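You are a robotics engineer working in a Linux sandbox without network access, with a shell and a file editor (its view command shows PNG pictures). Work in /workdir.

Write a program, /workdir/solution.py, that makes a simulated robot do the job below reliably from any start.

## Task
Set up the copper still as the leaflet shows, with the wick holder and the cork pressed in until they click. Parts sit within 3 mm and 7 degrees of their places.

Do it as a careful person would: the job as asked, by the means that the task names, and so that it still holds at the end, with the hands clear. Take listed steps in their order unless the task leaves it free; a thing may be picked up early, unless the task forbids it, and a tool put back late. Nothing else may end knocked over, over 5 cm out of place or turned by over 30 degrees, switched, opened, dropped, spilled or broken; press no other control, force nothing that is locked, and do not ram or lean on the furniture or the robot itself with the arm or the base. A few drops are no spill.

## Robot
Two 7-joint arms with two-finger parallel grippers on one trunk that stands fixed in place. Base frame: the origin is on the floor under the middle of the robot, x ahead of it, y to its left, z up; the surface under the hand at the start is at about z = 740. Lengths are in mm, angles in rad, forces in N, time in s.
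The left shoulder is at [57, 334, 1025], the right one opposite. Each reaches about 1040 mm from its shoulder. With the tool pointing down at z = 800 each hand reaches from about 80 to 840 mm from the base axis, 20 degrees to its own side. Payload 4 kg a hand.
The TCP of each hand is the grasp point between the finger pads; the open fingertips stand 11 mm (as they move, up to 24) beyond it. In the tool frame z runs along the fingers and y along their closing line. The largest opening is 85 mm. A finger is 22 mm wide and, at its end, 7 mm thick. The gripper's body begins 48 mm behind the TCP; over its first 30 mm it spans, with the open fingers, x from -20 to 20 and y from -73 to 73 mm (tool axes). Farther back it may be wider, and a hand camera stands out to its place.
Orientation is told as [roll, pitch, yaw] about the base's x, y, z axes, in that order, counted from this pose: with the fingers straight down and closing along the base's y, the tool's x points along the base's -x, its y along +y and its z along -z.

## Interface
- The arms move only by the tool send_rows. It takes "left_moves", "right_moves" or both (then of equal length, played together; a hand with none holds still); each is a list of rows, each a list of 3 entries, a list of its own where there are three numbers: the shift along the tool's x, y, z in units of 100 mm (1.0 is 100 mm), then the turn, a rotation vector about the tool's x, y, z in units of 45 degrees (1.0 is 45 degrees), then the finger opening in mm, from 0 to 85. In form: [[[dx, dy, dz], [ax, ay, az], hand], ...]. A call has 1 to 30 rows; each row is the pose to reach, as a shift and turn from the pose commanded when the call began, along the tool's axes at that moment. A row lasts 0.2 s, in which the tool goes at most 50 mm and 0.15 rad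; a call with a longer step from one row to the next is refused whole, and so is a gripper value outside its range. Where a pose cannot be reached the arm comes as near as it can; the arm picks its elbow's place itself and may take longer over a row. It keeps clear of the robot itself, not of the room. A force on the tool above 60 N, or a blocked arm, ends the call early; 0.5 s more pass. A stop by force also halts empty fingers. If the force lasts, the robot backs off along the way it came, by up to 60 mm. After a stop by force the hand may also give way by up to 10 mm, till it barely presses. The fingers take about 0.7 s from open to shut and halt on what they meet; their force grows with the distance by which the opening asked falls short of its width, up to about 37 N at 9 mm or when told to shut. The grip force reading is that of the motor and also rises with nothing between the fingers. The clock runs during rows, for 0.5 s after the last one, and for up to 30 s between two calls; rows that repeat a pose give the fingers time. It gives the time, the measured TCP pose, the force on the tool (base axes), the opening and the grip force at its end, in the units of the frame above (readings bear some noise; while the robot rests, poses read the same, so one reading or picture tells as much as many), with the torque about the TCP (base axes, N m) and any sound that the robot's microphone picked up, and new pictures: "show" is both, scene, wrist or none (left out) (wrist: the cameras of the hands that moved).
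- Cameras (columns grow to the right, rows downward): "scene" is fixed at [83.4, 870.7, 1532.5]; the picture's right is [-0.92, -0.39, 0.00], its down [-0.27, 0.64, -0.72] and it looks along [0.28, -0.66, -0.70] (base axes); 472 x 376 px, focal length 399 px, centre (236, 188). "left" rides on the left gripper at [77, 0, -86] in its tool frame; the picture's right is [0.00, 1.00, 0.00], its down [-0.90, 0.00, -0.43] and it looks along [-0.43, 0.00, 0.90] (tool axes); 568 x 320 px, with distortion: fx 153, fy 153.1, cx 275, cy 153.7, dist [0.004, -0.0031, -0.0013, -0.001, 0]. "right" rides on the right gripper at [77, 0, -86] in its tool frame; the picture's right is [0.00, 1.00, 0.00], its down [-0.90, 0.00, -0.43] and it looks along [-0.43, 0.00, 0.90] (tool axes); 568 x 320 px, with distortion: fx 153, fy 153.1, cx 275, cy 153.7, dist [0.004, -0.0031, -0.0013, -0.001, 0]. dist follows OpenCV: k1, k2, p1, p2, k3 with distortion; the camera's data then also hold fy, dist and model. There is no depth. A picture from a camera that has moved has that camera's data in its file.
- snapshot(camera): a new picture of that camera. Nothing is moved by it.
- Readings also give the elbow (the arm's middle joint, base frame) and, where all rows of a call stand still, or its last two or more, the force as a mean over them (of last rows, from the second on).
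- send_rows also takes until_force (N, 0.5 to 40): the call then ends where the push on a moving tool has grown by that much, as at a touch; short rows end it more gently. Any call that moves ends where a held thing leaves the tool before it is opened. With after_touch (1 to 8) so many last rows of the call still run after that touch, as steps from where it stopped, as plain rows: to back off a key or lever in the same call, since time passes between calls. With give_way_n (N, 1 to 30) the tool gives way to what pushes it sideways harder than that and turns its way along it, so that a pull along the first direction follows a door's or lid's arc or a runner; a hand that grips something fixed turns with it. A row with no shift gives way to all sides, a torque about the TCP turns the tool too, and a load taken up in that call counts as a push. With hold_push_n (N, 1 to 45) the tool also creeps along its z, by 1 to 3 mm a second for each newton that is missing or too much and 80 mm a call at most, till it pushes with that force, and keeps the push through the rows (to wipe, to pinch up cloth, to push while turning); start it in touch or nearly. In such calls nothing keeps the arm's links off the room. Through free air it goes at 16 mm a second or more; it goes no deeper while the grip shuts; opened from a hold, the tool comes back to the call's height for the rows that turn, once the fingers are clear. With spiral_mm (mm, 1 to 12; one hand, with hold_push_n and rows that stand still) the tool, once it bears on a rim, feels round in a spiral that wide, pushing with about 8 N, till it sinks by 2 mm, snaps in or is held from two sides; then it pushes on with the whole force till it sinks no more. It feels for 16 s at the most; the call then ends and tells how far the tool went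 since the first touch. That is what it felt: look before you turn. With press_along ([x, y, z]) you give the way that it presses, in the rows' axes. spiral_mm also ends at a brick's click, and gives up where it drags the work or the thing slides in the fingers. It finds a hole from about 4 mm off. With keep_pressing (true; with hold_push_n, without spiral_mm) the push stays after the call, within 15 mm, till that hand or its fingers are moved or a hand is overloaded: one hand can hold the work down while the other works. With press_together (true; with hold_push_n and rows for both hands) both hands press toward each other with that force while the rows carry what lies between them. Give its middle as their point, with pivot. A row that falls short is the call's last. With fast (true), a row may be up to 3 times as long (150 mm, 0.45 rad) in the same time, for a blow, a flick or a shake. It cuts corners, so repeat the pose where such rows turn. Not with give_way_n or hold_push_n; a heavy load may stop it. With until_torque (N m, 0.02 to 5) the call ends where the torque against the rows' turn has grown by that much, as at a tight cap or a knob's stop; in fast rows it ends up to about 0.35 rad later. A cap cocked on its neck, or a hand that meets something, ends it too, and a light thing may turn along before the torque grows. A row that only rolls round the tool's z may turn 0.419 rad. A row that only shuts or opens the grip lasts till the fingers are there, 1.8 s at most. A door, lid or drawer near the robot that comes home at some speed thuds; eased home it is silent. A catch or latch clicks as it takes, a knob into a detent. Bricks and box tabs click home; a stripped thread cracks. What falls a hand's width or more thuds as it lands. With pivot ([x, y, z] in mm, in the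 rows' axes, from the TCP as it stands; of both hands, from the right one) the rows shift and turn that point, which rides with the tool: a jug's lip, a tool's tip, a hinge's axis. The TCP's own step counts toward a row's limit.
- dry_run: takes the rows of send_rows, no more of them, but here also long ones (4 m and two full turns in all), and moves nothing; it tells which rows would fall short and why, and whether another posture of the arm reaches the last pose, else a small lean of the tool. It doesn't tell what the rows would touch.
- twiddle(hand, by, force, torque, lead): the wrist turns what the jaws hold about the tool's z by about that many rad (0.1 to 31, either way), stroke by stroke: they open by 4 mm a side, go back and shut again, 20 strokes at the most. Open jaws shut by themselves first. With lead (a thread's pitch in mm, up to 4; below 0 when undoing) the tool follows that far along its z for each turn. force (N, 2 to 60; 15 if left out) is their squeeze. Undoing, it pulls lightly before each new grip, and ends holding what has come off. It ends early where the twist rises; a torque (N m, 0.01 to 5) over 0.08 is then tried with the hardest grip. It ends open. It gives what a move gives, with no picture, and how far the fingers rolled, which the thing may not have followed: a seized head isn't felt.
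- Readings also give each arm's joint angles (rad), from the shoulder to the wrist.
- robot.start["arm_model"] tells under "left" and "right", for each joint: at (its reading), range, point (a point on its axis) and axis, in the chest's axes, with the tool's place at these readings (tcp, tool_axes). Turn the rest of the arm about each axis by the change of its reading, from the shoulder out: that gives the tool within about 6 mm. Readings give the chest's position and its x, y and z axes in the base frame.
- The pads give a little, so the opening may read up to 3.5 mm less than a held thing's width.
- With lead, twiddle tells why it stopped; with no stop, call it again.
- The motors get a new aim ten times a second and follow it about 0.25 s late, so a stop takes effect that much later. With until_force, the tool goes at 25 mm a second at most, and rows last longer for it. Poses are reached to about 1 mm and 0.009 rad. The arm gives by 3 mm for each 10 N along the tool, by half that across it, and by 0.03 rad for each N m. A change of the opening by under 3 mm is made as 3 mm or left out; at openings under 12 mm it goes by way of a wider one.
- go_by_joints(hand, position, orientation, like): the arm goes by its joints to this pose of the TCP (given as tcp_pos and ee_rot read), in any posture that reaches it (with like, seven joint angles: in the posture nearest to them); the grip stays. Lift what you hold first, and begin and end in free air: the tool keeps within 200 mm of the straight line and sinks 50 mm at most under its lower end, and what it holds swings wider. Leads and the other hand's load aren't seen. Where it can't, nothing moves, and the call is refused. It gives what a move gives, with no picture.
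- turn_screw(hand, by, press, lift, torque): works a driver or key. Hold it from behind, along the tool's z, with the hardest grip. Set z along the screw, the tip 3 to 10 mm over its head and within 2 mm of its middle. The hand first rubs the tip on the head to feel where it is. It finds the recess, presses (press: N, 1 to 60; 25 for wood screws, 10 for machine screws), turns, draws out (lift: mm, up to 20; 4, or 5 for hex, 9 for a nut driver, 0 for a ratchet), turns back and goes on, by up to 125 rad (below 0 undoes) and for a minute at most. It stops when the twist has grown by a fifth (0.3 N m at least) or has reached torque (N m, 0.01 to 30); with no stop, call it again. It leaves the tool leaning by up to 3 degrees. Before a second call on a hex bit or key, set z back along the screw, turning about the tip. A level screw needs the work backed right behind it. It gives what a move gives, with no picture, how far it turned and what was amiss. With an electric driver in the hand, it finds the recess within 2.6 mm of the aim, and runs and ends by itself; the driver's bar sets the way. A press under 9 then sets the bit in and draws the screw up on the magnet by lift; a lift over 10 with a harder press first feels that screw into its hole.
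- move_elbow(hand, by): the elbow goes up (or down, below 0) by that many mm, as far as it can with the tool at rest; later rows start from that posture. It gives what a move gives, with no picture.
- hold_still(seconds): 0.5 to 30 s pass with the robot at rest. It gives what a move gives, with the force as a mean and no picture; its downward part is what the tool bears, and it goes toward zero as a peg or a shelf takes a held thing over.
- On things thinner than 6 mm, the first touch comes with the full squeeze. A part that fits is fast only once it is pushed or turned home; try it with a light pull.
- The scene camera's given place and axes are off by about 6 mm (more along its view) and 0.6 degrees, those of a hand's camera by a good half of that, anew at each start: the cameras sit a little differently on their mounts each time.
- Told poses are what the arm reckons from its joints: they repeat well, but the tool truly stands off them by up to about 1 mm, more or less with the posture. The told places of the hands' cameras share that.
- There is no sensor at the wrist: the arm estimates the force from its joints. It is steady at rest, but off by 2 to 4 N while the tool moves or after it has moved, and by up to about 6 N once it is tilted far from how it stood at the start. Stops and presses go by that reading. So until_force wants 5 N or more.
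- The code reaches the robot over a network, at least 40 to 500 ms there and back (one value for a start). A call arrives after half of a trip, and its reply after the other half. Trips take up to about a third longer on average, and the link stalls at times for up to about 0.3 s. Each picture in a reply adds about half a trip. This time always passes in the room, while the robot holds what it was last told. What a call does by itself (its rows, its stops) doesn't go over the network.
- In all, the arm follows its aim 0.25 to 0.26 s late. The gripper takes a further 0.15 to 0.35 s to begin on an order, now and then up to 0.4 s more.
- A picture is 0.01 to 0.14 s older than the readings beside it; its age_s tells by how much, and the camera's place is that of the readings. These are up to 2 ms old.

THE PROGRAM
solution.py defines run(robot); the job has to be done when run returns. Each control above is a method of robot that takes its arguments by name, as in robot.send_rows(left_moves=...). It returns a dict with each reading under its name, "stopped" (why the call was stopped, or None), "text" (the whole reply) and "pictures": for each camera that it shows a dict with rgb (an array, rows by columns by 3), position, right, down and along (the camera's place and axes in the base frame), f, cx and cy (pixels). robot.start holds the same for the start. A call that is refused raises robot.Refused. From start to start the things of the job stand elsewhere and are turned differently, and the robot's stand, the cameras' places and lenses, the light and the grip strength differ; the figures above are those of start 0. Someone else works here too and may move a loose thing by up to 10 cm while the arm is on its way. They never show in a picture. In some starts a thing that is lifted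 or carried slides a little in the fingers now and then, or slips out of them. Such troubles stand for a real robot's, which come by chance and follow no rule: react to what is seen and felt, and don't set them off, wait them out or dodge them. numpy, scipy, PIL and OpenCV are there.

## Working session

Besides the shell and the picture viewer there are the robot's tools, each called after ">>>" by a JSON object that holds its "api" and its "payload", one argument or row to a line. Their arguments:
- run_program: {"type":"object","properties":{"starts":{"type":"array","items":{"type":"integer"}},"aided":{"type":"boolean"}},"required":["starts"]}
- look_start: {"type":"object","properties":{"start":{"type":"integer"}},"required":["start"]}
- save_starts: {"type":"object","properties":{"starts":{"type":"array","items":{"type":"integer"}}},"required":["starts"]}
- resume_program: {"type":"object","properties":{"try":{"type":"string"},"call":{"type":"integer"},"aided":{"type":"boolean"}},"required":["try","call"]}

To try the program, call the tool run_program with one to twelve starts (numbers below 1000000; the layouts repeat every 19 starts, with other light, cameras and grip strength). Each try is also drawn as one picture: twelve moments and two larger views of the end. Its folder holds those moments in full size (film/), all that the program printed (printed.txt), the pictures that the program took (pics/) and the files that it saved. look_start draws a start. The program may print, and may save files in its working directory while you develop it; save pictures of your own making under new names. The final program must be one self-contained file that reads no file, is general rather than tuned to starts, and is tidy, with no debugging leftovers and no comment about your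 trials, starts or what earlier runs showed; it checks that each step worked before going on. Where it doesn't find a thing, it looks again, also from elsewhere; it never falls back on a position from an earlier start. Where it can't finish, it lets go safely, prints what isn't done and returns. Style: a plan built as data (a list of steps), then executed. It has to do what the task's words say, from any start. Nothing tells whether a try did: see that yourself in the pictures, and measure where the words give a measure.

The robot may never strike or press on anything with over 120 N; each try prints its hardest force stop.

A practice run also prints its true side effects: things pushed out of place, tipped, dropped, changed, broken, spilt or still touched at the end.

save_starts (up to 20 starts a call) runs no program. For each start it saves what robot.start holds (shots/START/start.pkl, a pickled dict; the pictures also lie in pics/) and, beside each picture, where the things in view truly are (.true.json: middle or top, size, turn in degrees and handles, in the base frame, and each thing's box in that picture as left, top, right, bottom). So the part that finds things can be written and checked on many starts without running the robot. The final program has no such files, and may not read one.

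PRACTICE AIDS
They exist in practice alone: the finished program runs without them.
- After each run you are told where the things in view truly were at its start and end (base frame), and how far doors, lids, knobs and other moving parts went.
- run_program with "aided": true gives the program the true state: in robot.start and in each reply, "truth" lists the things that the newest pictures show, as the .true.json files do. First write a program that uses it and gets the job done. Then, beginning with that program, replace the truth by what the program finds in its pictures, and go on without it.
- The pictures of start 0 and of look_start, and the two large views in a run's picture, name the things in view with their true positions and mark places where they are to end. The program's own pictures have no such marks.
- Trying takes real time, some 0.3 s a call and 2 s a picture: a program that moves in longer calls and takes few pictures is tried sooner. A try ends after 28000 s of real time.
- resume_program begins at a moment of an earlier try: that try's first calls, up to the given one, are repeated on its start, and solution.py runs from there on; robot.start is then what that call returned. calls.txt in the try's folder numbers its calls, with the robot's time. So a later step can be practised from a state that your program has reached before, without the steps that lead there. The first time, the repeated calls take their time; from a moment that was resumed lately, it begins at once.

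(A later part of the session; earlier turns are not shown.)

```bash
cd /workdir && export OMP_NUM_THREADS=1 OPENBLAS_NUM_THREADS=1; cp -r src src_024; cat t10.py; (nohup bash all10.sh > o3.txt 2>&1 &) ; cat src/00_head.py src/10_shape.py src/20_models.py src/25_gripper.py
```

```text
from sv import *
from fake import Fake
for k in map(int,sys.argv[1:]):
    S,room,log=survey(k);t=time.time();S=[s for s in S if s.tag in('cal','scan')]
    c=Crew(Fake(k));c.room=room;room.missing=dict.fromkeys([*RACKS,*LOOSE]);c.recognise(S,False);c.take_stock(S)
    P=pickle.load(open(rundir(RUNS[k])+'/parts.pkl','rb'));txt=[]
    for n,th in room.things.items():
        if n not in P: continue
        d=np.linalg.norm(th.middle[:2]-carry(P[n],th.shape.middle)[:2]);a=np.degrees(np.arccos(min(1,th.pose[:3,2]@P[n][:3,2])));q=getattr(th,'q',(1,[]))
        x=(f"/{q[1][0][0]}{q[1][0][1][:3]}" if q[1] and q[1][0][0]>q[0]-.07 else '')+(f" a{a:.0f}" if a>8 else '')+(f" D{d:.0f}" if d>3 else '')
        if x or q[0]<.42: txt.append(f"{n[:4]} {q[0]:.2f}"+x)
    print(k,round(time.time()-t),'s',', '.join(txt),'MISSING',list(room.missing),flush=True)
"""Sets up the copper still as its leaflet shows.

Lengths are in mm and angles in rad.  A pose is a 4 x 4 matrix.  The file goes
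from shapes, over seeing and moving, to the plan (PLAN) and its execution (run).
"""
import contextlib
import itertools
from dataclasses import dataclass, field, replace
from functools import cached_property, lru_cache, partial
from operator import itemgetter

import cv2
import numpy as np
from scipy.spatial import cKDTree
from scipy.spatial.transform import Rotation

TABLE = 740.0
UP = np.array([0.0, 0.0, 1.0])
first = itemgetter(0)


# ---------------------------------------------------------------- poses

def unit(v):
    v = np.asarray(v, float)
    return v / np.maximum(np.linalg.norm(v, axis=-1, keepdims=True), 1e-12)


def wrap(angle, period=2 * np.pi):
    return (angle + period / 2) % period - period / 2


def turn(vector):
    return cv2.Rodrigues(np.asarray(vector, float))[0]


def turn_vector(rotation):
    return Rotation.from_matrix(rotation).as_rotvec()


def angle_about(axis, start, goal):
    """The turn about an axis that brings a vector square to it nearest to a goal."""
    return np.arctan2(np.cross(start, goal) @ axis, start @ goal)


def pose(position=(0, 0, 0), rotation=None, yaw=0.0):
    result = np.eye(4)
    result[:3, :3] = turn(UP * yaw) if rotation is None else rotation
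    result[:3, 3] = position
    return result


def inverse(p):
    return pose(-p[:3, :3].T @ p[:3, 3], p[:3, :3].T)


def carry(p, points):
    return np.asarray(points, float) @ p[:3, :3].T + p[:3, 3]


def shifted(p, by):
    return pose(p[:3, 3] + by, p[:3, :3])


def yaw_of(p):
    return np.arctan2(p[1, 0], p[0, 0])


def heading_of(tool):
    """The yaw of a tool, as tool_axes takes it."""
    return np.arctan2(-tool[0, 1], tool[1, 1])


def tilt_of(p):
    return np.arccos(np.clip(p[2, 2], -1, 1))


def across(axis):
    """Two unit vectors at right angles to the axis and to each other."""
    one = unit(np.cross([0, 1, 0] if abs(axis[1]) < 0.9 else [1, 0, 0], axis))
    return one, np.cross(axis, one)


def tool_axes(yaw, lean=0.0):
    """The tool's axes; with a lean above 0 the fingers point along the yaw."""
    return turn(UP * yaw) @ turn([0, -lean, 0]) @ np.diag([-1.0, 1.0, -1.0])


# ---------------------------------------------------------------- shapes

GREEN, WOOD, COPPER, BRASS, IRON, STEEL, WHITE, BLUE, PURPLE, HOLE = range(10)
SHINY = (COPPER, BRASS, STEEL)


def mirrors_table(rays, normals, up):
    """Where a shiny face with these normals shows the table rather than its own colour."""
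    return (rays - 2 * (rays * normals).sum(-1, keepdims=True) * normals) @ up < -0.05


@dataclass
class Lathe:
    """A turned surface: rows (radius, height, material of the face that follows),
    outward along the underside, up the outside and inward over the top."""
    rows: list
    origin: tuple = (0, 0, 0)
    axis: tuple = (0, 0, 1)
    exact: bool = True      # False: only a stand-in for the true surface, with no edges to fit


@dataclass
class Block:
    low: tuple
    high: tuple
    material: int


def rod(start, end, radius, material):
    along = np.subtract(end, start)
    length = np.linalg.norm(along)
    return Lathe([(radius, 0, material), (radius, length, material)], np.array(start, float), along / length)


def skin(low, high, step):
    """Points on the faces of a box, a step apart at most."""
    ticks = [np.linspace(a, b, int((b - a) / step) + 2) for a, b in zip(low, high)]
    grid = np.stack(np.meshgrid(*ticks), -1).reshape(-1, 3)
    return grid[((grid == low) | (grid == high)).any(1)]


class Shape:
    """Turned surfaces and blocks in a frame of their own."""

    def __init__(self, *pieces):
        self.lathes = [p for p in pieces if isinstance(p, Lathe)]
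        self.blocks = [p for p in pieces if isinstance(p, Block)]
        self.wooden = any(block.material == WOOD for block in self.blocks)
        faces = []
        for lathe in self.lathes:
            axis = unit(lathe.axis)
            for (r0, z0, material), (r1, z1, _) in zip(lathe.rows, lathe.rows[1:]):
                faces.append([*(lathe.origin + axis * z0), *axis, r0, r1 - r0, (z1 - z0) or 2e-3, material])
        faces = np.array(faces).reshape(-1, 10)
        self.base, self.axis = faces[:, :3], faces[:, 3:6]
        self.radius, self.widening, self.rise = faces[:, 6:9].T
        self.materials = np.r_[faces[:, 9], [b.material for b in self.blocks], -1].astype(int)
        self.points = self._surface(3.0)
        self.middle = (self.points.min(0) + self.points.max(0)) / 2
        self.centre = self.points.mean(0)      # of its mass, nearly
        self.reach = np.linalg.norm(self.points - self.middle, axis=1).max()

    def _surface(self, step):
        clouds = []
        for base, axis, r, dr, dz in zip(self.base, self.axis, self.radius, self.widening, self.rise):
            e1, e2 = across(axis)
            for s in np.linspace(0, 1, int(np.hypot(dr, dz) / step) + 2):
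                a = np.linspace(0, 2 * np.pi, int(6.3 * (r + s * dr) / step) + 1, endpoint=False)[:, None]
                clouds.append(base + axis * s * dz + (r + s * dr) * (np.cos(a) * e1 + np.sin(a) * e2))
        for block in self.blocks:
            clouds.append(skin(block.low, block.high, max(step, np.linalg.norm(np.subtract(block.high, block.low)) / 55)))
        cloud = np.vstack(clouds)
        return cloud[np.unique(np.round(cloud / (0.7 * step)), axis=0, return_index=True)[1]]

    def cast(self, eye, rays):
        """Distance to and number of the face that each unit ray meets first (inf and -1 for none)."""
        offset = eye - self.base
        oz, dz = (offset * self.axis).sum(1), rays @ self.axis.T
        slope = self.widening / self.rise
        r0 = self.radius + slope * oz
        a = 1 - dz ** 2 * (1 + slope ** 2)
        b = rays @ offset.T - dz * (oz + slope * r0)
        c = (offset ** 2).sum(1) - oz ** 2 - r0 ** 2
        with np.errstate(all="ignore"):
            root = np.sqrt(b * b - a * c)
            hits = np.full(a.shape, np.inf)
            for t in ((-b - root) / a, (-b + root) / a):
                s = (oz + t * dz) / self.rise
                hits = np.where((s >= 0) & (s <= 1) & (t > 0) & (t < hits), t, hits)
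            columns = [hits]
            for block in self.blocks:
                t0, t1 = (block.low - eye) / rays, (block.high - eye) / rays
                enter, leave = np.minimum(t0, t1).max(1), np.maximum(t0, t1).min(1)
                columns.append(np.where((enter <= leave) & (enter > 0), enter, np.inf)[:, None])
        hits = np.hstack(columns)
        distance = hits.min(1)
        return distance, np.where(np.isfinite(distance), hits.argmin(1), -1)

    def normals(self, points, faces):
        """The outward normals at points on turned faces."""
        faces = np.clip(faces, 0, len(self.base) - 1)
        offsets, axes = points - self.base[faces], self.axis[faces]
        outward = unit(offsets - axes * (offsets * axes).sum(1, keepdims=True))
        return unit(outward * self.rise[faces, None] - axes * self.widening[faces, None])

    def outline(self, eye, up, step):
        """Points on the creases and the contour that face the eye, the lines' ways there,
        and how plainly they show (up to 1)."""
        points, ways, plain = [], [], []

        def line(start, end, how_plain=1.0):
            count = max(1, int(np.linalg.norm(end - start) / step))
            points.append(start + np.outer((np.arange(count) + 0.5) / count, end - start))
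            ways.append(np.tile(unit(end - start), (count, 1)))
            plain.append(np.full(count, how_plain))

        for lathe in (lathe for lathe in self.lathes if lathe.exact):
            axis = unit(lathe.axis)
            e1, e2 = across(axis)
            rows = np.array(lathe.rows, float)
            local = np.array([e1, e2, axis]) @ (eye - lathe.origin)
            away, bearing = np.hypot(local[0], local[1]) + 1e-9, np.arctan2(local[1], local[0])
            run = unit(np.diff(rows[:, :2], axis=0))
            limit = run[:, 1] * rows[:-1, 0] + run[:, 0] * (local[2] - rows[:-1, 1])
            for i, (r, z, material) in enumerate(rows):
                if r > 0.5 and 0 < i < len(run):
                    a = np.linspace(0, 2 * np.pi, max(8, int(6.3 * r / step)), endpoint=False)
                    facing = [run[k, 1] * away * np.cos(a - bearing) > limit[k] for k in (i - 1, i)]
                    crease = run[i - 1] @ run[i] < 0.75 or rows[i - 1, 2] != material
                    shows = (facing[0] | facing[1]) if crease else (facing[0] != facing[1])
                    out = np.outer(np.cos(a[shows]), e1) + np.outer(np.sin(a[shows]), e2)
                    points.append(lathe.origin + axis * z + r * out)
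                    ways.append(np.outer(np.cos(a[shows]), e2) - np.outer(np.sin(a[shows]), e1))
                    rays, bright = unit(points[-1] - eye), False
                    for k, seen in zip((i - 1, i), facing):
                        normals = out * run[k, 1] - axis * run[k, 0]
                        dim = mirrors_table(rays, normals, up) if rows[k, 2] in SHINY else normals @ up < 0.2
                        bright = bright | (seen[shows] & ~dim)
                    plain.append(np.where(bright, 1.0, 0.25))
                if i < len(run) and run[i, 1] > 0 and abs(limit[i]) < run[i, 1] * away:
                    for side in (-1, 1):
                        a = bearing + side * np.arccos(limit[i] / (run[i, 1] * away))
                        out = np.cos(a) * e1 + np.sin(a) * e2
                        line(*(lathe.origin + axis * h + out * q for q, h, _ in rows[i:i + 2]),
                             0.6 if material in SHINY else 1.0)
        for block in self.blocks:
            (x0, y0, _), (x1, y1, top) = block.low, block.high
            corners = np.array([[x0, y0, top], [x1, y0, top], [x1, y1, top], [x0, y1, top]], float)
            for i in range(4):
                line(corners[i - 1], corners[i])
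        points, ways, plain = np.vstack(points), np.vstack(ways), np.concatenate(plain)
        distance = np.linalg.norm(points - eye, axis=1)
        shows = self.cast(eye, unit(points - eye))[0] > distance - 1.5
        return points[shows], ways[shows], plain[shows]



# ---------------------------------------------------------------- the kit, as measured

def turned(*rows):
    return Shape(Lathe(list(rows)))


def thirds(radius, x=0.0, z=0.0):
    return [np.array([x + radius * np.cos(a), radius * np.sin(a), z]) for a in np.radians([90, 210, 330])]


def collar(outer, inner, low, high, material, origin=(0, 0, 0), chamfer=0.0):
    bore = [(inner + chamfer, high, material), (inner, high - chamfer, HOLE)] if chamfer else [(inner, high, material)]
    return Lathe([(outer, low, material), (outer, high, material), *bore, (inner, low, HOLE)], origin)


def drilled(x, radius, z):
    return Lathe([(radius + 1, z + 0.1, WOOD), (radius, z + 0.1, HOLE), (0, z + 0.1, HOLE)], (x, 0, 0))


def joined(*placed):
    """One shape out of pairs of a shape and where its origin lies."""
    return Shape(*[replace(lathe, origin=np.add(lathe.origin, at)) for shape, at in placed for lathe in shape.lathes],
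                 *[Block(np.add(block.low, at), np.add(block.high, at), block.material)
                   for shape, at in placed for block in shape.blocks])


BOILER_X, COOLER_X = -62.0, 72.0
BOARD = Shape(
    Block((-134.2, -69.35, 0), (134.2, 69.35, 17.7), WOOD),
    collar(25.7, 23.4, 18, 21.5, BRASS, (BOILER_X, 0, 0)),
    collar(20.8, 18.4, 18, 21.5, BRASS, (COOLER_X, 0, 0)),
    *[collar(9, 5, 18, 32, BRASS, at, 1.5) for at in thirds(52, BOILER_X)],
    *[collar(8.2, 4.6, 18, 26, BRASS, at, 1.5) for at in thirds(38, COOLER_X)])
LEG_RACK = Shape(Block((-66.5, -17, 0), (253.5, 17, 26), WOOD),
                 *[drilled(x, r, 26) for x, r in ((93, 6.6), (140, 6.6), (187, 2.6), (234, 4.8))])
PIPE_RACK = Shape(Block((-89.3, -26, 0), (155, 26, 30.5), WOOD), drilled(127, 4.5, 30.5),
                  Lathe([(10, 30.5, WOOD), (10, 54, WOOD)], (-67, 0, 0), exact=False))
LEAFLET = Shape(Block((0, -210, -220), (302, 210, 0), HOLE))
LEAFLET_FOOT = Shape(Block((0, -210, -1), (110, 210, 0), STEEL))
LEAFLET_REST = pose((0, 0, 10), turn([0, -1.04, 0]))

LAMP = turned((0, 0, BRASS), (22, 0, BRASS), (22, 13, BRASS), (20.5, 16, BRASS), (10.2, 19, BRASS),
              (10.2, 27, BRASS), (7, 27, HOLE), (7, 18, HOLE), (0, 18, HOLE))
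FLASK = turned((0, 0, BLUE), (17, 0, BLUE), (17, 32, BLUE), (15, 36, BLUE), (9, 42, BLUE), (9, 50, BLUE),
               (5.4, 50, HOLE), (5.4, 30, HOLE), (0, 30, HOLE))
WICK = turned((0, 0, BRASS), (5.3, 0, BRASS), (6.3, 1, BRASS), (6.3, 8, BRASS), (9, 8, BRASS), (9, 18, BRASS),
              (3.9, 18, STEEL), (3.9, 25, STEEL), (0, 25, STEEL))
FUNNEL = turned((0, 0, STEEL), (4, 0, STEEL), (4, 12, STEEL), (8, 12, STEEL), (17, 24, STEEL), (17, 33, STEEL),
                (15, 33, STEEL), (15, 26, STEEL), (9, 17, STEEL), (0, 13, STEEL))
LEG = turned((0, 0, IRON), (4.5, 0, IRON), (4.5, 12, IRON), (7.4, 12, IRON), (7.4, 52, IRON), (4.5, 52, IRON),
             (4.5, 62.8, IRON), (3.3, 64, IRON), (0, 64, IRON))
TRIVET = Shape(collar(44.7, 40, 0, 11.7, IRON), *[collar(9.5, 5.4, 0, 11.7, IRON, at) for at in thirds(52)])
TRIPOD = Shape(
    Lathe([(20.2, 81, IRON), (28.2, 81, IRON), (28.2, 92, IRON), (20.2, 92, IRON), (20.2, 81, IRON)]),
    *[rod(a, b, 3.8, IRON) for foot, knee, hip in zip(thirds(38), thirds(38, z=20), thirds(27, z=83))
      for a, b in ((foot, knee), (knee, hip))])
BOILER = turned((0, 0, COPPER), (38, 0, COPPER), (38, 7, COPPER), (43.5, 7, COPPER), (46.6, 15, COPPER),
                (48.5, 23, COPPER), (49, 31, COPPER), (45.2, 39, COPPER), (39.3, 46, COPPER), (29, 53, BRASS),
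                (29, 69, BRASS), (27, 69, BRASS), (26.8, 55.2, BRASS), (22.9, 55.2, COPPER), (0, 55, COPPER))
CAN = turned((0, 0, COPPER), (20, 0, COPPER), (20, 8, COPPER), (29.3, 8, COPPER), (29.3, 86, BRASS),
             (29.3, 94, BRASS), (26.9, 94, COPPER), (26.9, 10, COPPER), (0, 10, COPPER))
SIEVE = turned((0, 0, STEEL), (25.3, 0, STEEL), (25.3, 4, STEEL), (6, 4, STEEL), (6, 17, STEEL), (0, 17, STEEL))
COIL = Shape(
    Lathe([(0, 0, BRASS), (3.5, 0, BRASS), (3.5, 22.5, BRASS), (10.5, 22.5, BRASS), (10.5, 25.5, BRASS), (0, 25.5, BRASS)]),
    Lathe([(0, 29, COPPER), (20.5, 32, COPPER), (20.5, 89, COPPER), (8, 92, COPPER)], exact=False),
    Lathe([(8.9, 92, BRASS), (8.9, 126, BRASS), (6, 126, HOLE), (6, 116, HOLE), (0, 116, HOLE)]))
COLUMN = turned((19.6, 0, BRASS), (25.5, 0, BRASS), (25.5, 10, BRASS), (29, 10, COPPER), (29, 56, COPPER),
                (27, 56, COPPER), (27, 18, COPPER), (19.6, 18, HOLE), (19.6, 0, HOLE))
LID = turned((9.4, 0, BRASS), (25.5, 0, BRASS), (25.5, 6, BRASS), (29.5, 6, BRASS), (29.5, 8.5, BRASS),
             (13.8, 8.5, BRASS), (13.8, 19.5, BRASS), (9.4, 19.5, HOLE), (9.4, 0, HOLE))
BASKET = turned((0, 0, STEEL), (23.5, 0, HOLE), (22.8, 25, PURPLE), (5.8, 25, HOLE), (5.8, 46, STEEL), (0, 46, STEEL))
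DOME = turned((0, 40, COPPER), (23.2, 12, COPPER), (23.2, 0, BRASS), (25.5, 0, BRASS), (25.5, 10, BRASS), (29, 10, COPPER), (33.1, 18, COPPER),
              (35, 24, COPPER), (32.3, 30, COPPER), (28, 36, COPPER), (10.4, 46.9, BRASS), (10.4, 60, BRASS),
              (6.6, 60, HOLE), (6.6, 48, HOLE), (0, 48, HOLE))
PIPE_RUN = [(-58, 0, 41.5), (-7.3, 0, 48.8), (57.5, 0, 43.4), (67, 0, 35.2), (67, 0, 18)]
PIPE_HEAD = Shape(
    Lathe([(0, 22, BRASS), (5.5, 22, BRASS), (5.5, 32, BRASS), (10.2, 32, BRASS), (10.2, 58, BRASS),
           (6.3, 58, HOLE), (6.3, 49, HOLE), (0, 49, HOLE)], (-67, 0, 0)))
PIPE = Shape(
    *PIPE_HEAD.lathes,
    *[rod(a, b, 5, COPPER) for a, b in zip(PIPE_RUN, PIPE_RUN[1:])],
    Lathe([(0, 0, BRASS), (4.2, 0, BRASS), (4.2, 9, BRASS), (8.5, 9, BRASS), (8.5, 18, BRASS), (0, 18, BRASS)], (67, 0, 0)))
CORK = turned((0, 0, WOOD), (5.2, 0, WOOD), (6.2, 1, WOOD), (6.2, 9, WOOD), (9.4, 9, WOOD), (9.4, 22, WOOD),
              (3.8, 22, WOOD), (2.5, 20.5, HOLE), (0, 20.5, HOLE))
THERMOMETER = turned((0, 0, STEEL), (2, 0, STEEL), (2, 22, STEEL), (14.7, 22, STEEL), (14.7, 32, WHITE), (0, 32, WHITE))


# ---------------------------------------------------------------- the gripper

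CAMERA_AT = np.array([77.0, 0.0, -86.0])
PAD = 11.0      # half the width of a finger


def fingertip(gap):
    """How far the fingertips stand beyond the TCP at this opening."""
    return np.sqrt(57.15 ** 2 - (gap / 2 - 4.9) ** 2) - 32


def finger_boxes(gap):
    """Boxes (low and high corner, in the tool's frame) round the fingers and their links."""
    g, t = gap / 2, fingertip(gap)
    one = np.array([[(-PAD, g, t - 20), (PAD, g + 7.5, t)],
                    [(-PAD, g, t - 38), (PAD, g + 13, t - 20)],
                    [(-19.5, g + 1, t - 46), (19.5, g + 24, t - 36)],
                    [(-19.5, max(g - 12, 0), t - 58), (19.5, g + 32, t - 46)],
                    [(-19.5, 0, -95), (19.5, max(g + 32, 62), t - 58)]])
    other = one * [1, -1, 1]
    other[:, :, 1] = other[:, ::-1, 1]
    return np.vstack([one, other])


HAND_BOXES = np.array([[(-38, -43, -150), (38, 43, -64)],       # the gripper's body
                       [(-54, -20, -128), (-38, 20, -78)],      # its plug
                       [(38, -22, -128), (102, 22, -76)],       # its camera
                       [(-46, -48, -190), (90, 48, -140)]])     # the wrist's flange


def corners(boxes):
    return boxes[:, list(itertools.product((0, 1), repeat=3)), [0, 1, 2]]
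```

```bash
cd /workdir && cat src/30_camera.py src/45_kit.py
```

```text
# ---------------------------------------------------------------- pictures

GAMMA = 2.2


@dataclass
class Mount:
    """What has to be added to the told place and axes of a hand camera (in its own axes)."""
    fix: np.ndarray = field(default_factory=lambda: np.eye(4))


class Shot:
    """A picture of a hand camera, freed of distortion, with what maps between it and the room."""

    def __init__(self, picture, tool, gap, mount, holding=False):
        self.tool, self.mount = tool, mount
        axes = np.array([picture["right"], picture["down"], picture["along"]], float).T
        self.told = pose(picture["position"], Rotation.from_matrix(axes).as_matrix())
        self.lens = np.array([[picture["f"], 0, picture["cx"] - 0.5],      # whole numbers are the pixels' middles here
                              [0, picture.get("fy", picture["f"]), picture["cy"] - 0.5], [0, 0, 1]], float)
        self.size = picture["rgb"].shape[1::-1]
        maps = cv2.initUndistortRectifyMap(self.lens, np.array(picture.get("dist", np.zeros(5)), float), None,
                                           self.lens, self.size, cv2.CV_32FC2)[0]
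        self.rgb = sample(np.ascontiguousarray(picture["rgb"]), maps, cv2.INTER_CUBIC)
        boxes = np.vstack([finger_boxes(gap), HAND_BOXES[:1]])
        if holding:      # as little as may be is left out next to what is held
            boxes[:5, 0, 1], boxes[5:10, 1, 1] = boxes[:5, 0, 1].clip(gap / 2), boxes[5:10, 1, 1].clip(None, -gap / 2)
            boxes[10, 1, 0] = 24
        self.blind = ((maps < 2) | (maps > np.subtract(self.size, 3))).any(2)
        self.blind |= self.cover(carry(tool, corners(boxes)), 0 if holding else 2)

    @cached_property
    def materials(self):
        return materials_in(self)

    @cached_property
    def light(self):
        """The picture in amounts of light, in which a blurred edge lies where the sharp one does."""
        return cv2.GaussianBlur((self.rgb.astype(np.float32) / 255) ** GAMMA, (0, 0), 0.6)

    @cached_property
    def grain(self):
        """How plain an edge there is at each pixel, as a vector at twice the angle of its normal."""
        gx, gy = [cv2.Sobel(self.light, cv2.CV_32F, *order, scale=1 / 8) for order in ((1, 0), (0, 1))]
        xx, yy, xy = (gx * gx).sum(2), (gy * gy).sum(2), (gx * gy).sum(2)
        usual = 0.5 * (xx + yy) + 0.7 * cv2.GaussianBlur(xx + yy, (0, 0), 1.5) + faint(self.light) ** 2 / 4
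        return np.dstack([xx - yy, 2 * xy]) / usual[..., None] * ~self.blind[..., None]

    @property
    def camera(self):
        return self.told @ self.mount.fix

    @property
    def eye(self):
        return self.camera[:3, 3]

    @property
    def matrix(self):
        return self.lens @ inverse(self.camera)[:3]

    def project(self, points):
        """Pixels of points in the room; points that are not in front land far outside."""
        matrix = self.matrix
        flat = points @ matrix[:, :3].T + matrix[:, 3]
        return flat[..., :2] / np.maximum(flat[..., 2:], 1e-2)

    def rays(self, pixels):
        return unit((pixels @ np.eye(2, 3) + UP) @ (self.camera[:3, :3] @ np.linalg.inv(self.lens)).T)

    def sees(self, pixels):
        u, v = np.moveaxis(np.round(pixels).astype(int), -1, 0)
        inside = (u >= 0) & (u < self.size[0]) & (v >= 0) & (v < self.size[1])
        return inside & ~self.blind[np.where(inside, v, 0), np.where(inside, u, 0)]

    def cover(self, clouds, margin):
        """The pixels that the convex hulls of these clouds of points take up."""
        mask = np.zeros(self.size[::-1], np.uint8)
        for cloud in clouds:
            cloud = cloud[carry(inverse(self.camera), cloud)[:, 2] > 8]
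            if len(cloud):
                cv2.fillConvexPoly(mask, cv2.convexHull(np.round(self.project(cloud)).astype(np.int32)), 1)
        return cv2.dilate(mask, np.ones((2 * margin + 1,) * 2, np.uint8)) > 0


def faint(light):
    """The step in light that makes a faint edge at these colours."""
    grey = np.maximum(light.mean(-1), 0.004)
    return GAMMA * grey * (0.1 + 0.024 * grey ** (-1 / GAMMA))


def disc(radius):
    return cv2.getStructuringElement(cv2.MORPH_ELLIPSE, (2 * int(radius + 0.5) + 1,) * 2)


def sample(image, pixels, how=cv2.INTER_LINEAR):
    return cv2.remap(image, pixels.astype(np.float32), None, how, borderMode=cv2.BORDER_REPLICATE)


# ---------------------------------------------------------------- fitting shapes to edges

NARROW = (3, 2, 1.5, 1, 1)      # how far from the outline edges are sought, round by round (pixels)
WIDE = (7, 5, 4, *NARROW)


def backdrop(eye, rays, things):
    """How far along each ray the first of these things lies, and its material there; else the table's."""
    depths, materials = np.full(len(rays), np.inf), np.full(len(rays), GREEN)
    for thing in things:
        close = np.flatnonzero(np.linalg.norm(np.cross(rays, thing.middle - eye), axis=1) < thing.shape.reach)
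        if len(close):
            met, faces = thing.shape.cast(carry(inverse(thing.pose), eye), rays[close] @ thing.pose[:3, :3])
            nearer = met < depths[close]
            depths[close[nearer]], materials[close[nearer]] = met[nearer], thing.shape.materials[faces[nearer]]
    return depths, materials


def hidden(points, eye, things):
    """Which points lie behind one of these things."""
    return backdrop(eye, unit(points - eye), things)[0] < np.linalg.norm(points - eye, axis=1) - 1.5


def edges_near(shot, shape, place, spread, hiders=()):
    """For the shape's outline in one picture: its points in the room, their normals in the picture,
    how far along these the likeliest edge lies (pixels), how strong it is, and how plain it should be."""
    eye = carry(inverse(place), shot.eye)
    step = 2.0 * np.linalg.norm(eye - shape.middle) / shot.lens[0, 0]
    points, ways, plain = shape.outline(eye, place[2, :3], max(step, shape.reach / 60))
    points, ways = carry(place, points), ways @ place[:3, :3].T
    keep = shot.sees(shot.project(points)) & (points[:, 2] > TABLE + 0.5)
    keep &= ~hidden(points, shot.eye, hiders)
    points, ways, plain = points[keep], ways[keep], plain[keep]
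    pixels = shot.project(points)
    if not len(points):
        return points, pixels, plain, plain, plain
    normals = unit(shot.project(points + 0.1 * ways) - pixels)[:, ::-1] * [1, -1]
    offsets = np.arange(-2.5 * spread - 1, 2.5 * spread + 1.01, 0.25)
    colours = sample(shot.light, pixels[:, None] + offsets[:, None] * normals[:, None], cv2.INTER_CUBIC)
    slope = np.linalg.norm(colours[:, 4:] - colours[:, :-4], axis=2)
    before, here, after = slope[:, :-2], slope[:, 1:-1], slope[:, 2:]
    peak = (here >= before) & (here > after)
    found = offsets[3:-3] + 0.125 * (after - before) / np.maximum(2 * here - before - after, 1e-3)
    strength = here ** 2 / (here ** 2 + faint(colours[:, 3:-3]) ** 2)
    liking = peak * strength * np.exp(-0.5 * (found / spread) ** 2)
    best = np.arange(len(points)), liking.argmax(1)
    return points, normals, np.where(peak[best], found[best], 0), (peak * strength)[best], plain


def moved(place, motion, centre):
    """The pose after a shift motion[:3] and a turn motion[3:] about the centre."""
    rotation = turn(motion[3:])
    return pose(centre + rotation @ (place[:3, 3] - centre) + motion[:3], rotation @ place[:3, :3])


def pixel_rates(shot, points, normals, centre):
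    """How fast each point moves along its normal with the six parts of a motion about the centre."""
    here = shot.project(points)
    rates = np.stack([((shot.project(points + 0.01 * e) - here) * normals).sum(1) * 100 for e in np.eye(3)], 1)
    return np.hstack([rates, np.cross(points - centre, rates)])


def fit(shape, place, shots, slack, hiders=(), spreads=NARROW, frame=None, mount=None):
    """Moves a shape till its outline lies on the pictures' edges; returns its pose and the share of
    the outline that does.  slack: how far it is likely to be off along and about the axes of the frame
    (the room's if left out).  With a mount, the camera's seat on the hand is corrected as well."""
    axes, centre = (np.eye(3), carry(place, shape.middle)) if frame is None else (frame[:3, :3], frame[:3, 3])
    slack = np.r_[slack, [8, 8, 8, 0.01, 0.01, 0.01] if mount else np.zeros(6)]
    to_room = np.kron(np.eye(2), axes)
    state, support = np.zeros(12), 0.0
    for spread in spreads:
        now = moved(place, to_room @ (state * slack)[:6], centre)
        normal, pull, found, count = np.eye(12), -state, 0.0, 1e-9
        for shot in shots:
            points, normals, misses, trust, plain = edges_near(shot, shape, now, spread, hiders)
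            rates = np.hstack([pixel_rates(shot, points, normals, centre) @ to_room,
                               -pixel_rates(shot, points, normals, shot.eye) @ np.kron(np.eye(2), shot.camera[:3, :3])])
            rates *= slack
            weights = (trust * plain) ** 2 / (1 + (misses / (0.7 * spread)) ** 2)
            normal, pull = normal + rates.T @ (rates * weights[:, None]), pull + rates.T @ (weights * misses)
            found, count = found + (trust * np.exp(-0.5 * misses ** 2)) @ plain ** 2, count + plain @ plain
        change = np.linalg.solve(normal, pull)
        state, support = state + change, found / count
        if mount:
            mount.fix = mount.fix @ pose((change * slack)[6:9], turn((change * slack)[9:]))
    return moved(place, to_room @ (state * slack)[:6], centre), support


# ---------------------------------------------------------------- the parts

def tipped(shape, tilt, roll=0.0):
    """The pose of a shape that touches a flat top and is turned about x by a tilt, then about y by a roll."""
    rotation = turn([0, roll, 0]) @ turn([tilt, 0, 0])
    return pose(-UP * (shape.points @ rotation[2]).min(), rotation)


def resting_tilts(shape):
    """The tilts at which a shape can rest on a flat top, from 0 on, and the one from which it falls back to 0."""
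    points, middle = shape.points[:, 1:], shape.centre[1:]
    is_round = len(shape.lathes) == 1 or shape is COIL
    if is_round:
        profile = np.c_[np.hypot(*shape.points[:, :2].T), points[:, 1]]
        points, middle = np.vstack([profile, profile * (-1, 1)]), middle * (0, 1)
    tilts = np.radians(np.arange(0, 360, 2))
    heights = ((middle - points) @ [np.sin(tilts), np.cos(tilts)]).max(0)
    rests = (np.roll(heights, 1) > heights) & (heights <= np.roll(heights, -1)) & ((tilts < 3.15) | (not is_round))
    return tilts[rests], tilts[np.argmax(np.diff(heights) < 0)]


def is_steady(shape, tilt):
    """Whether a shape that rests at this tilt comes back from a good nudge to any side."""
    heights = [carry(tipped(shape, tilt + more, roll), shape.centre)[2]
               for more, roll in ((0, 0), (-0.4, 0), (0.4, 0), (0, -0.4), (0, 0.4))]
    return min(heights) > heights[0] - 0.4


@dataclass(frozen=True)
class Grip:
    """A line on a part along which the pads can take it, the part's width there, and how much of the line
    they have to touch.  The fingers come along the part's -z and close along its y, or else along these axes
    turned by a rotation vector.  leans: they may also come at a slant about the line that they close along.
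    doubt: what it costs to trust the grip."""
    width: float
    start: tuple
    end: tuple
    turned: tuple = (0, 0, 0)
    leans: bool = True
    least: float = 5.0
    doubt: float = 0.0


def round_grip(width, low, high, least=5.0, doubt=0.0):
    return Grip(width, (0, 0, low), (0, 0, high), least=least, doubt=doubt)


def flat_grip(low, high, inner, outer):
    """On two faces that are square to the part's axis."""
    return Grip(high - low, (0, -inner, (low + high) / 2), (0, -outer, (low + high) / 2), (np.pi / 2, 0, 0), False)


class Kind:
    """A sort of part.  period: the turn about its own axis after which it looks the same (0 for any).
    topples: it is as likely to lie as to stand.  reversible: it is the same upside down.
    wide: its joints lie far out from where it is held."""

    def __init__(self, shape, *grips, period=0.0, topples=False, reversible=False, wide=False):
        tilts, self.brink = resting_tilts(shape)
        self.shape, self.grips, self.period, self.wide, self.stands = shape, grips, period, wide, self.brink > 0.28
        self.reversible, tilts = reversible, tilts[(tilts < 1.6) | (not reversible)]
        self.rests = [tipped(shape, tilt) for tilt in tilts]
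        self.steady = [tipped(shape, tilt) for tilt in tilts if is_steady(shape, tilt)]
        self.usual = [rest for rest in self.rests if tilt_of(rest) < (1.7 if topples else 0.1)]

    def period_at(self, rest):
        return self.period if abs(rest[2, 2]) > 0.99 else WHOLE


THIRD, WHOLE = 2 * np.pi / 3, 2 * np.pi
LEGS = ["first leg", "second leg", "third leg"]
RACKS = {"leg rack": (LEG_RACK, {name: (x, 0, 14) for name, x in zip(LEGS, (-47, 0, 47))}),
         "pipe rack": (PIPE_RACK, {"pipe": (0, 0, 21)})}
KINDS = {
    "boiler": Kind(BOILER, round_grip(58, 53, 69), round_grip(76, 0, 7)),
    "dome": Kind(DOME, round_grip(20.8, 47, 60), round_grip(51, 0, 10), round_grip(70, 22, 26, 3)),
    "can": Kind(CAN, round_grip(58.4, 8, 94)),
    "column": Kind(COLUMN, round_grip(58, 10, 56)),
    "trivet": Kind(TRIVET, *[Grip(6.2, *map(tuple, carry(pose(yaw=yaw), [(0, -41.6, 0), (0, -41.6, 11.7)])), (0, 0, yaw))
                             for yaw in (0, -0.45, 0.45)], period=THIRD, reversible=True, wide=True),
    "tripod": Kind(TRIPOD, Grip(56.4, (0, 0, 81), (0, 0, 92), (0, 0, np.pi / 2)),
                   Grip(7.6, (0, 38, 0), (0, 38, 19), (0, 0, np.pi / 2), least=12), period=THIRD, wide=True),
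    "basket": Kind(BASKET, round_grip(12, 25, 46), round_grip(46.6, 0, 25)),
    "flask": Kind(FLASK, round_grip(34, 0, 32), round_grip(18, 42, 50)),
    "lid": Kind(LID, round_grip(27.6, 8.5, 19.5), round_grip(51, 0, 6), round_grip(59, 6, 8.5, 2)),
    "lamp": Kind(LAMP, round_grip(44, 0, 13), round_grip(20.4, 19, 27)),
    "sieve": Kind(SIEVE, round_grip(12, 4, 17), round_grip(50.6, 0, 4, 3)),
    "coil": Kind(COIL, round_grip(17.8, 93, 121, 20), round_grip(42, 48, 78, 18), round_grip(7, 0, 22, 16, 6), topples=True),
    "funnel": Kind(FUNNEL, round_grip(34, 24, 33), round_grip(8, 0, 12), topples=True),
    "thermometer": Kind(THERMOMETER, round_grip(29.4, 22, 32), flat_grip(22, 32, 3, 14.7), topples=True),
    "wick holder": Kind(WICK, round_grip(18, 8, 18), flat_grip(0, 25, -3.9, 3.9), topples=True),
    "cork": Kind(CORK, round_grip(18.8, 9, 22), flat_grip(0, 22, -5.2, 5.2), topples=True)}
LOOSE = list(KINDS)
KINDS.update(dict.fromkeys(LEGS, Kind(LEG, round_grip(14.8, 12, 52), flat_grip(0, 64, -3.3, 3.3), reversible=True)),
             pipe=Kind(PIPE, *[Grip(10, (-34, 0, 45), (0, 0, 48.2), (roll, 0, 0)) for roll in (0, -0.3, 0.3)],
                       *[Grip(10, (27, 0, 45.9), (49, 0, 44.1), tuple(turn_vector(turn([0, 0.083, 0]) @ turn([roll, 0, 0]))),
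                              least=14) for roll in np.r_[-7:-1, 2:9] * np.pi / 8], period=WHOLE))


def racked(name, gone=()):
    """A rack with the parts that stand in it, taken as one thing."""
    rack, parts = RACKS[name]
    return Kind(joined((rack, (0, 0, 0)), *[(KINDS[part].shape, at) for part, at in parts.items() if part not in gone]),
                period=WHOLE)
```

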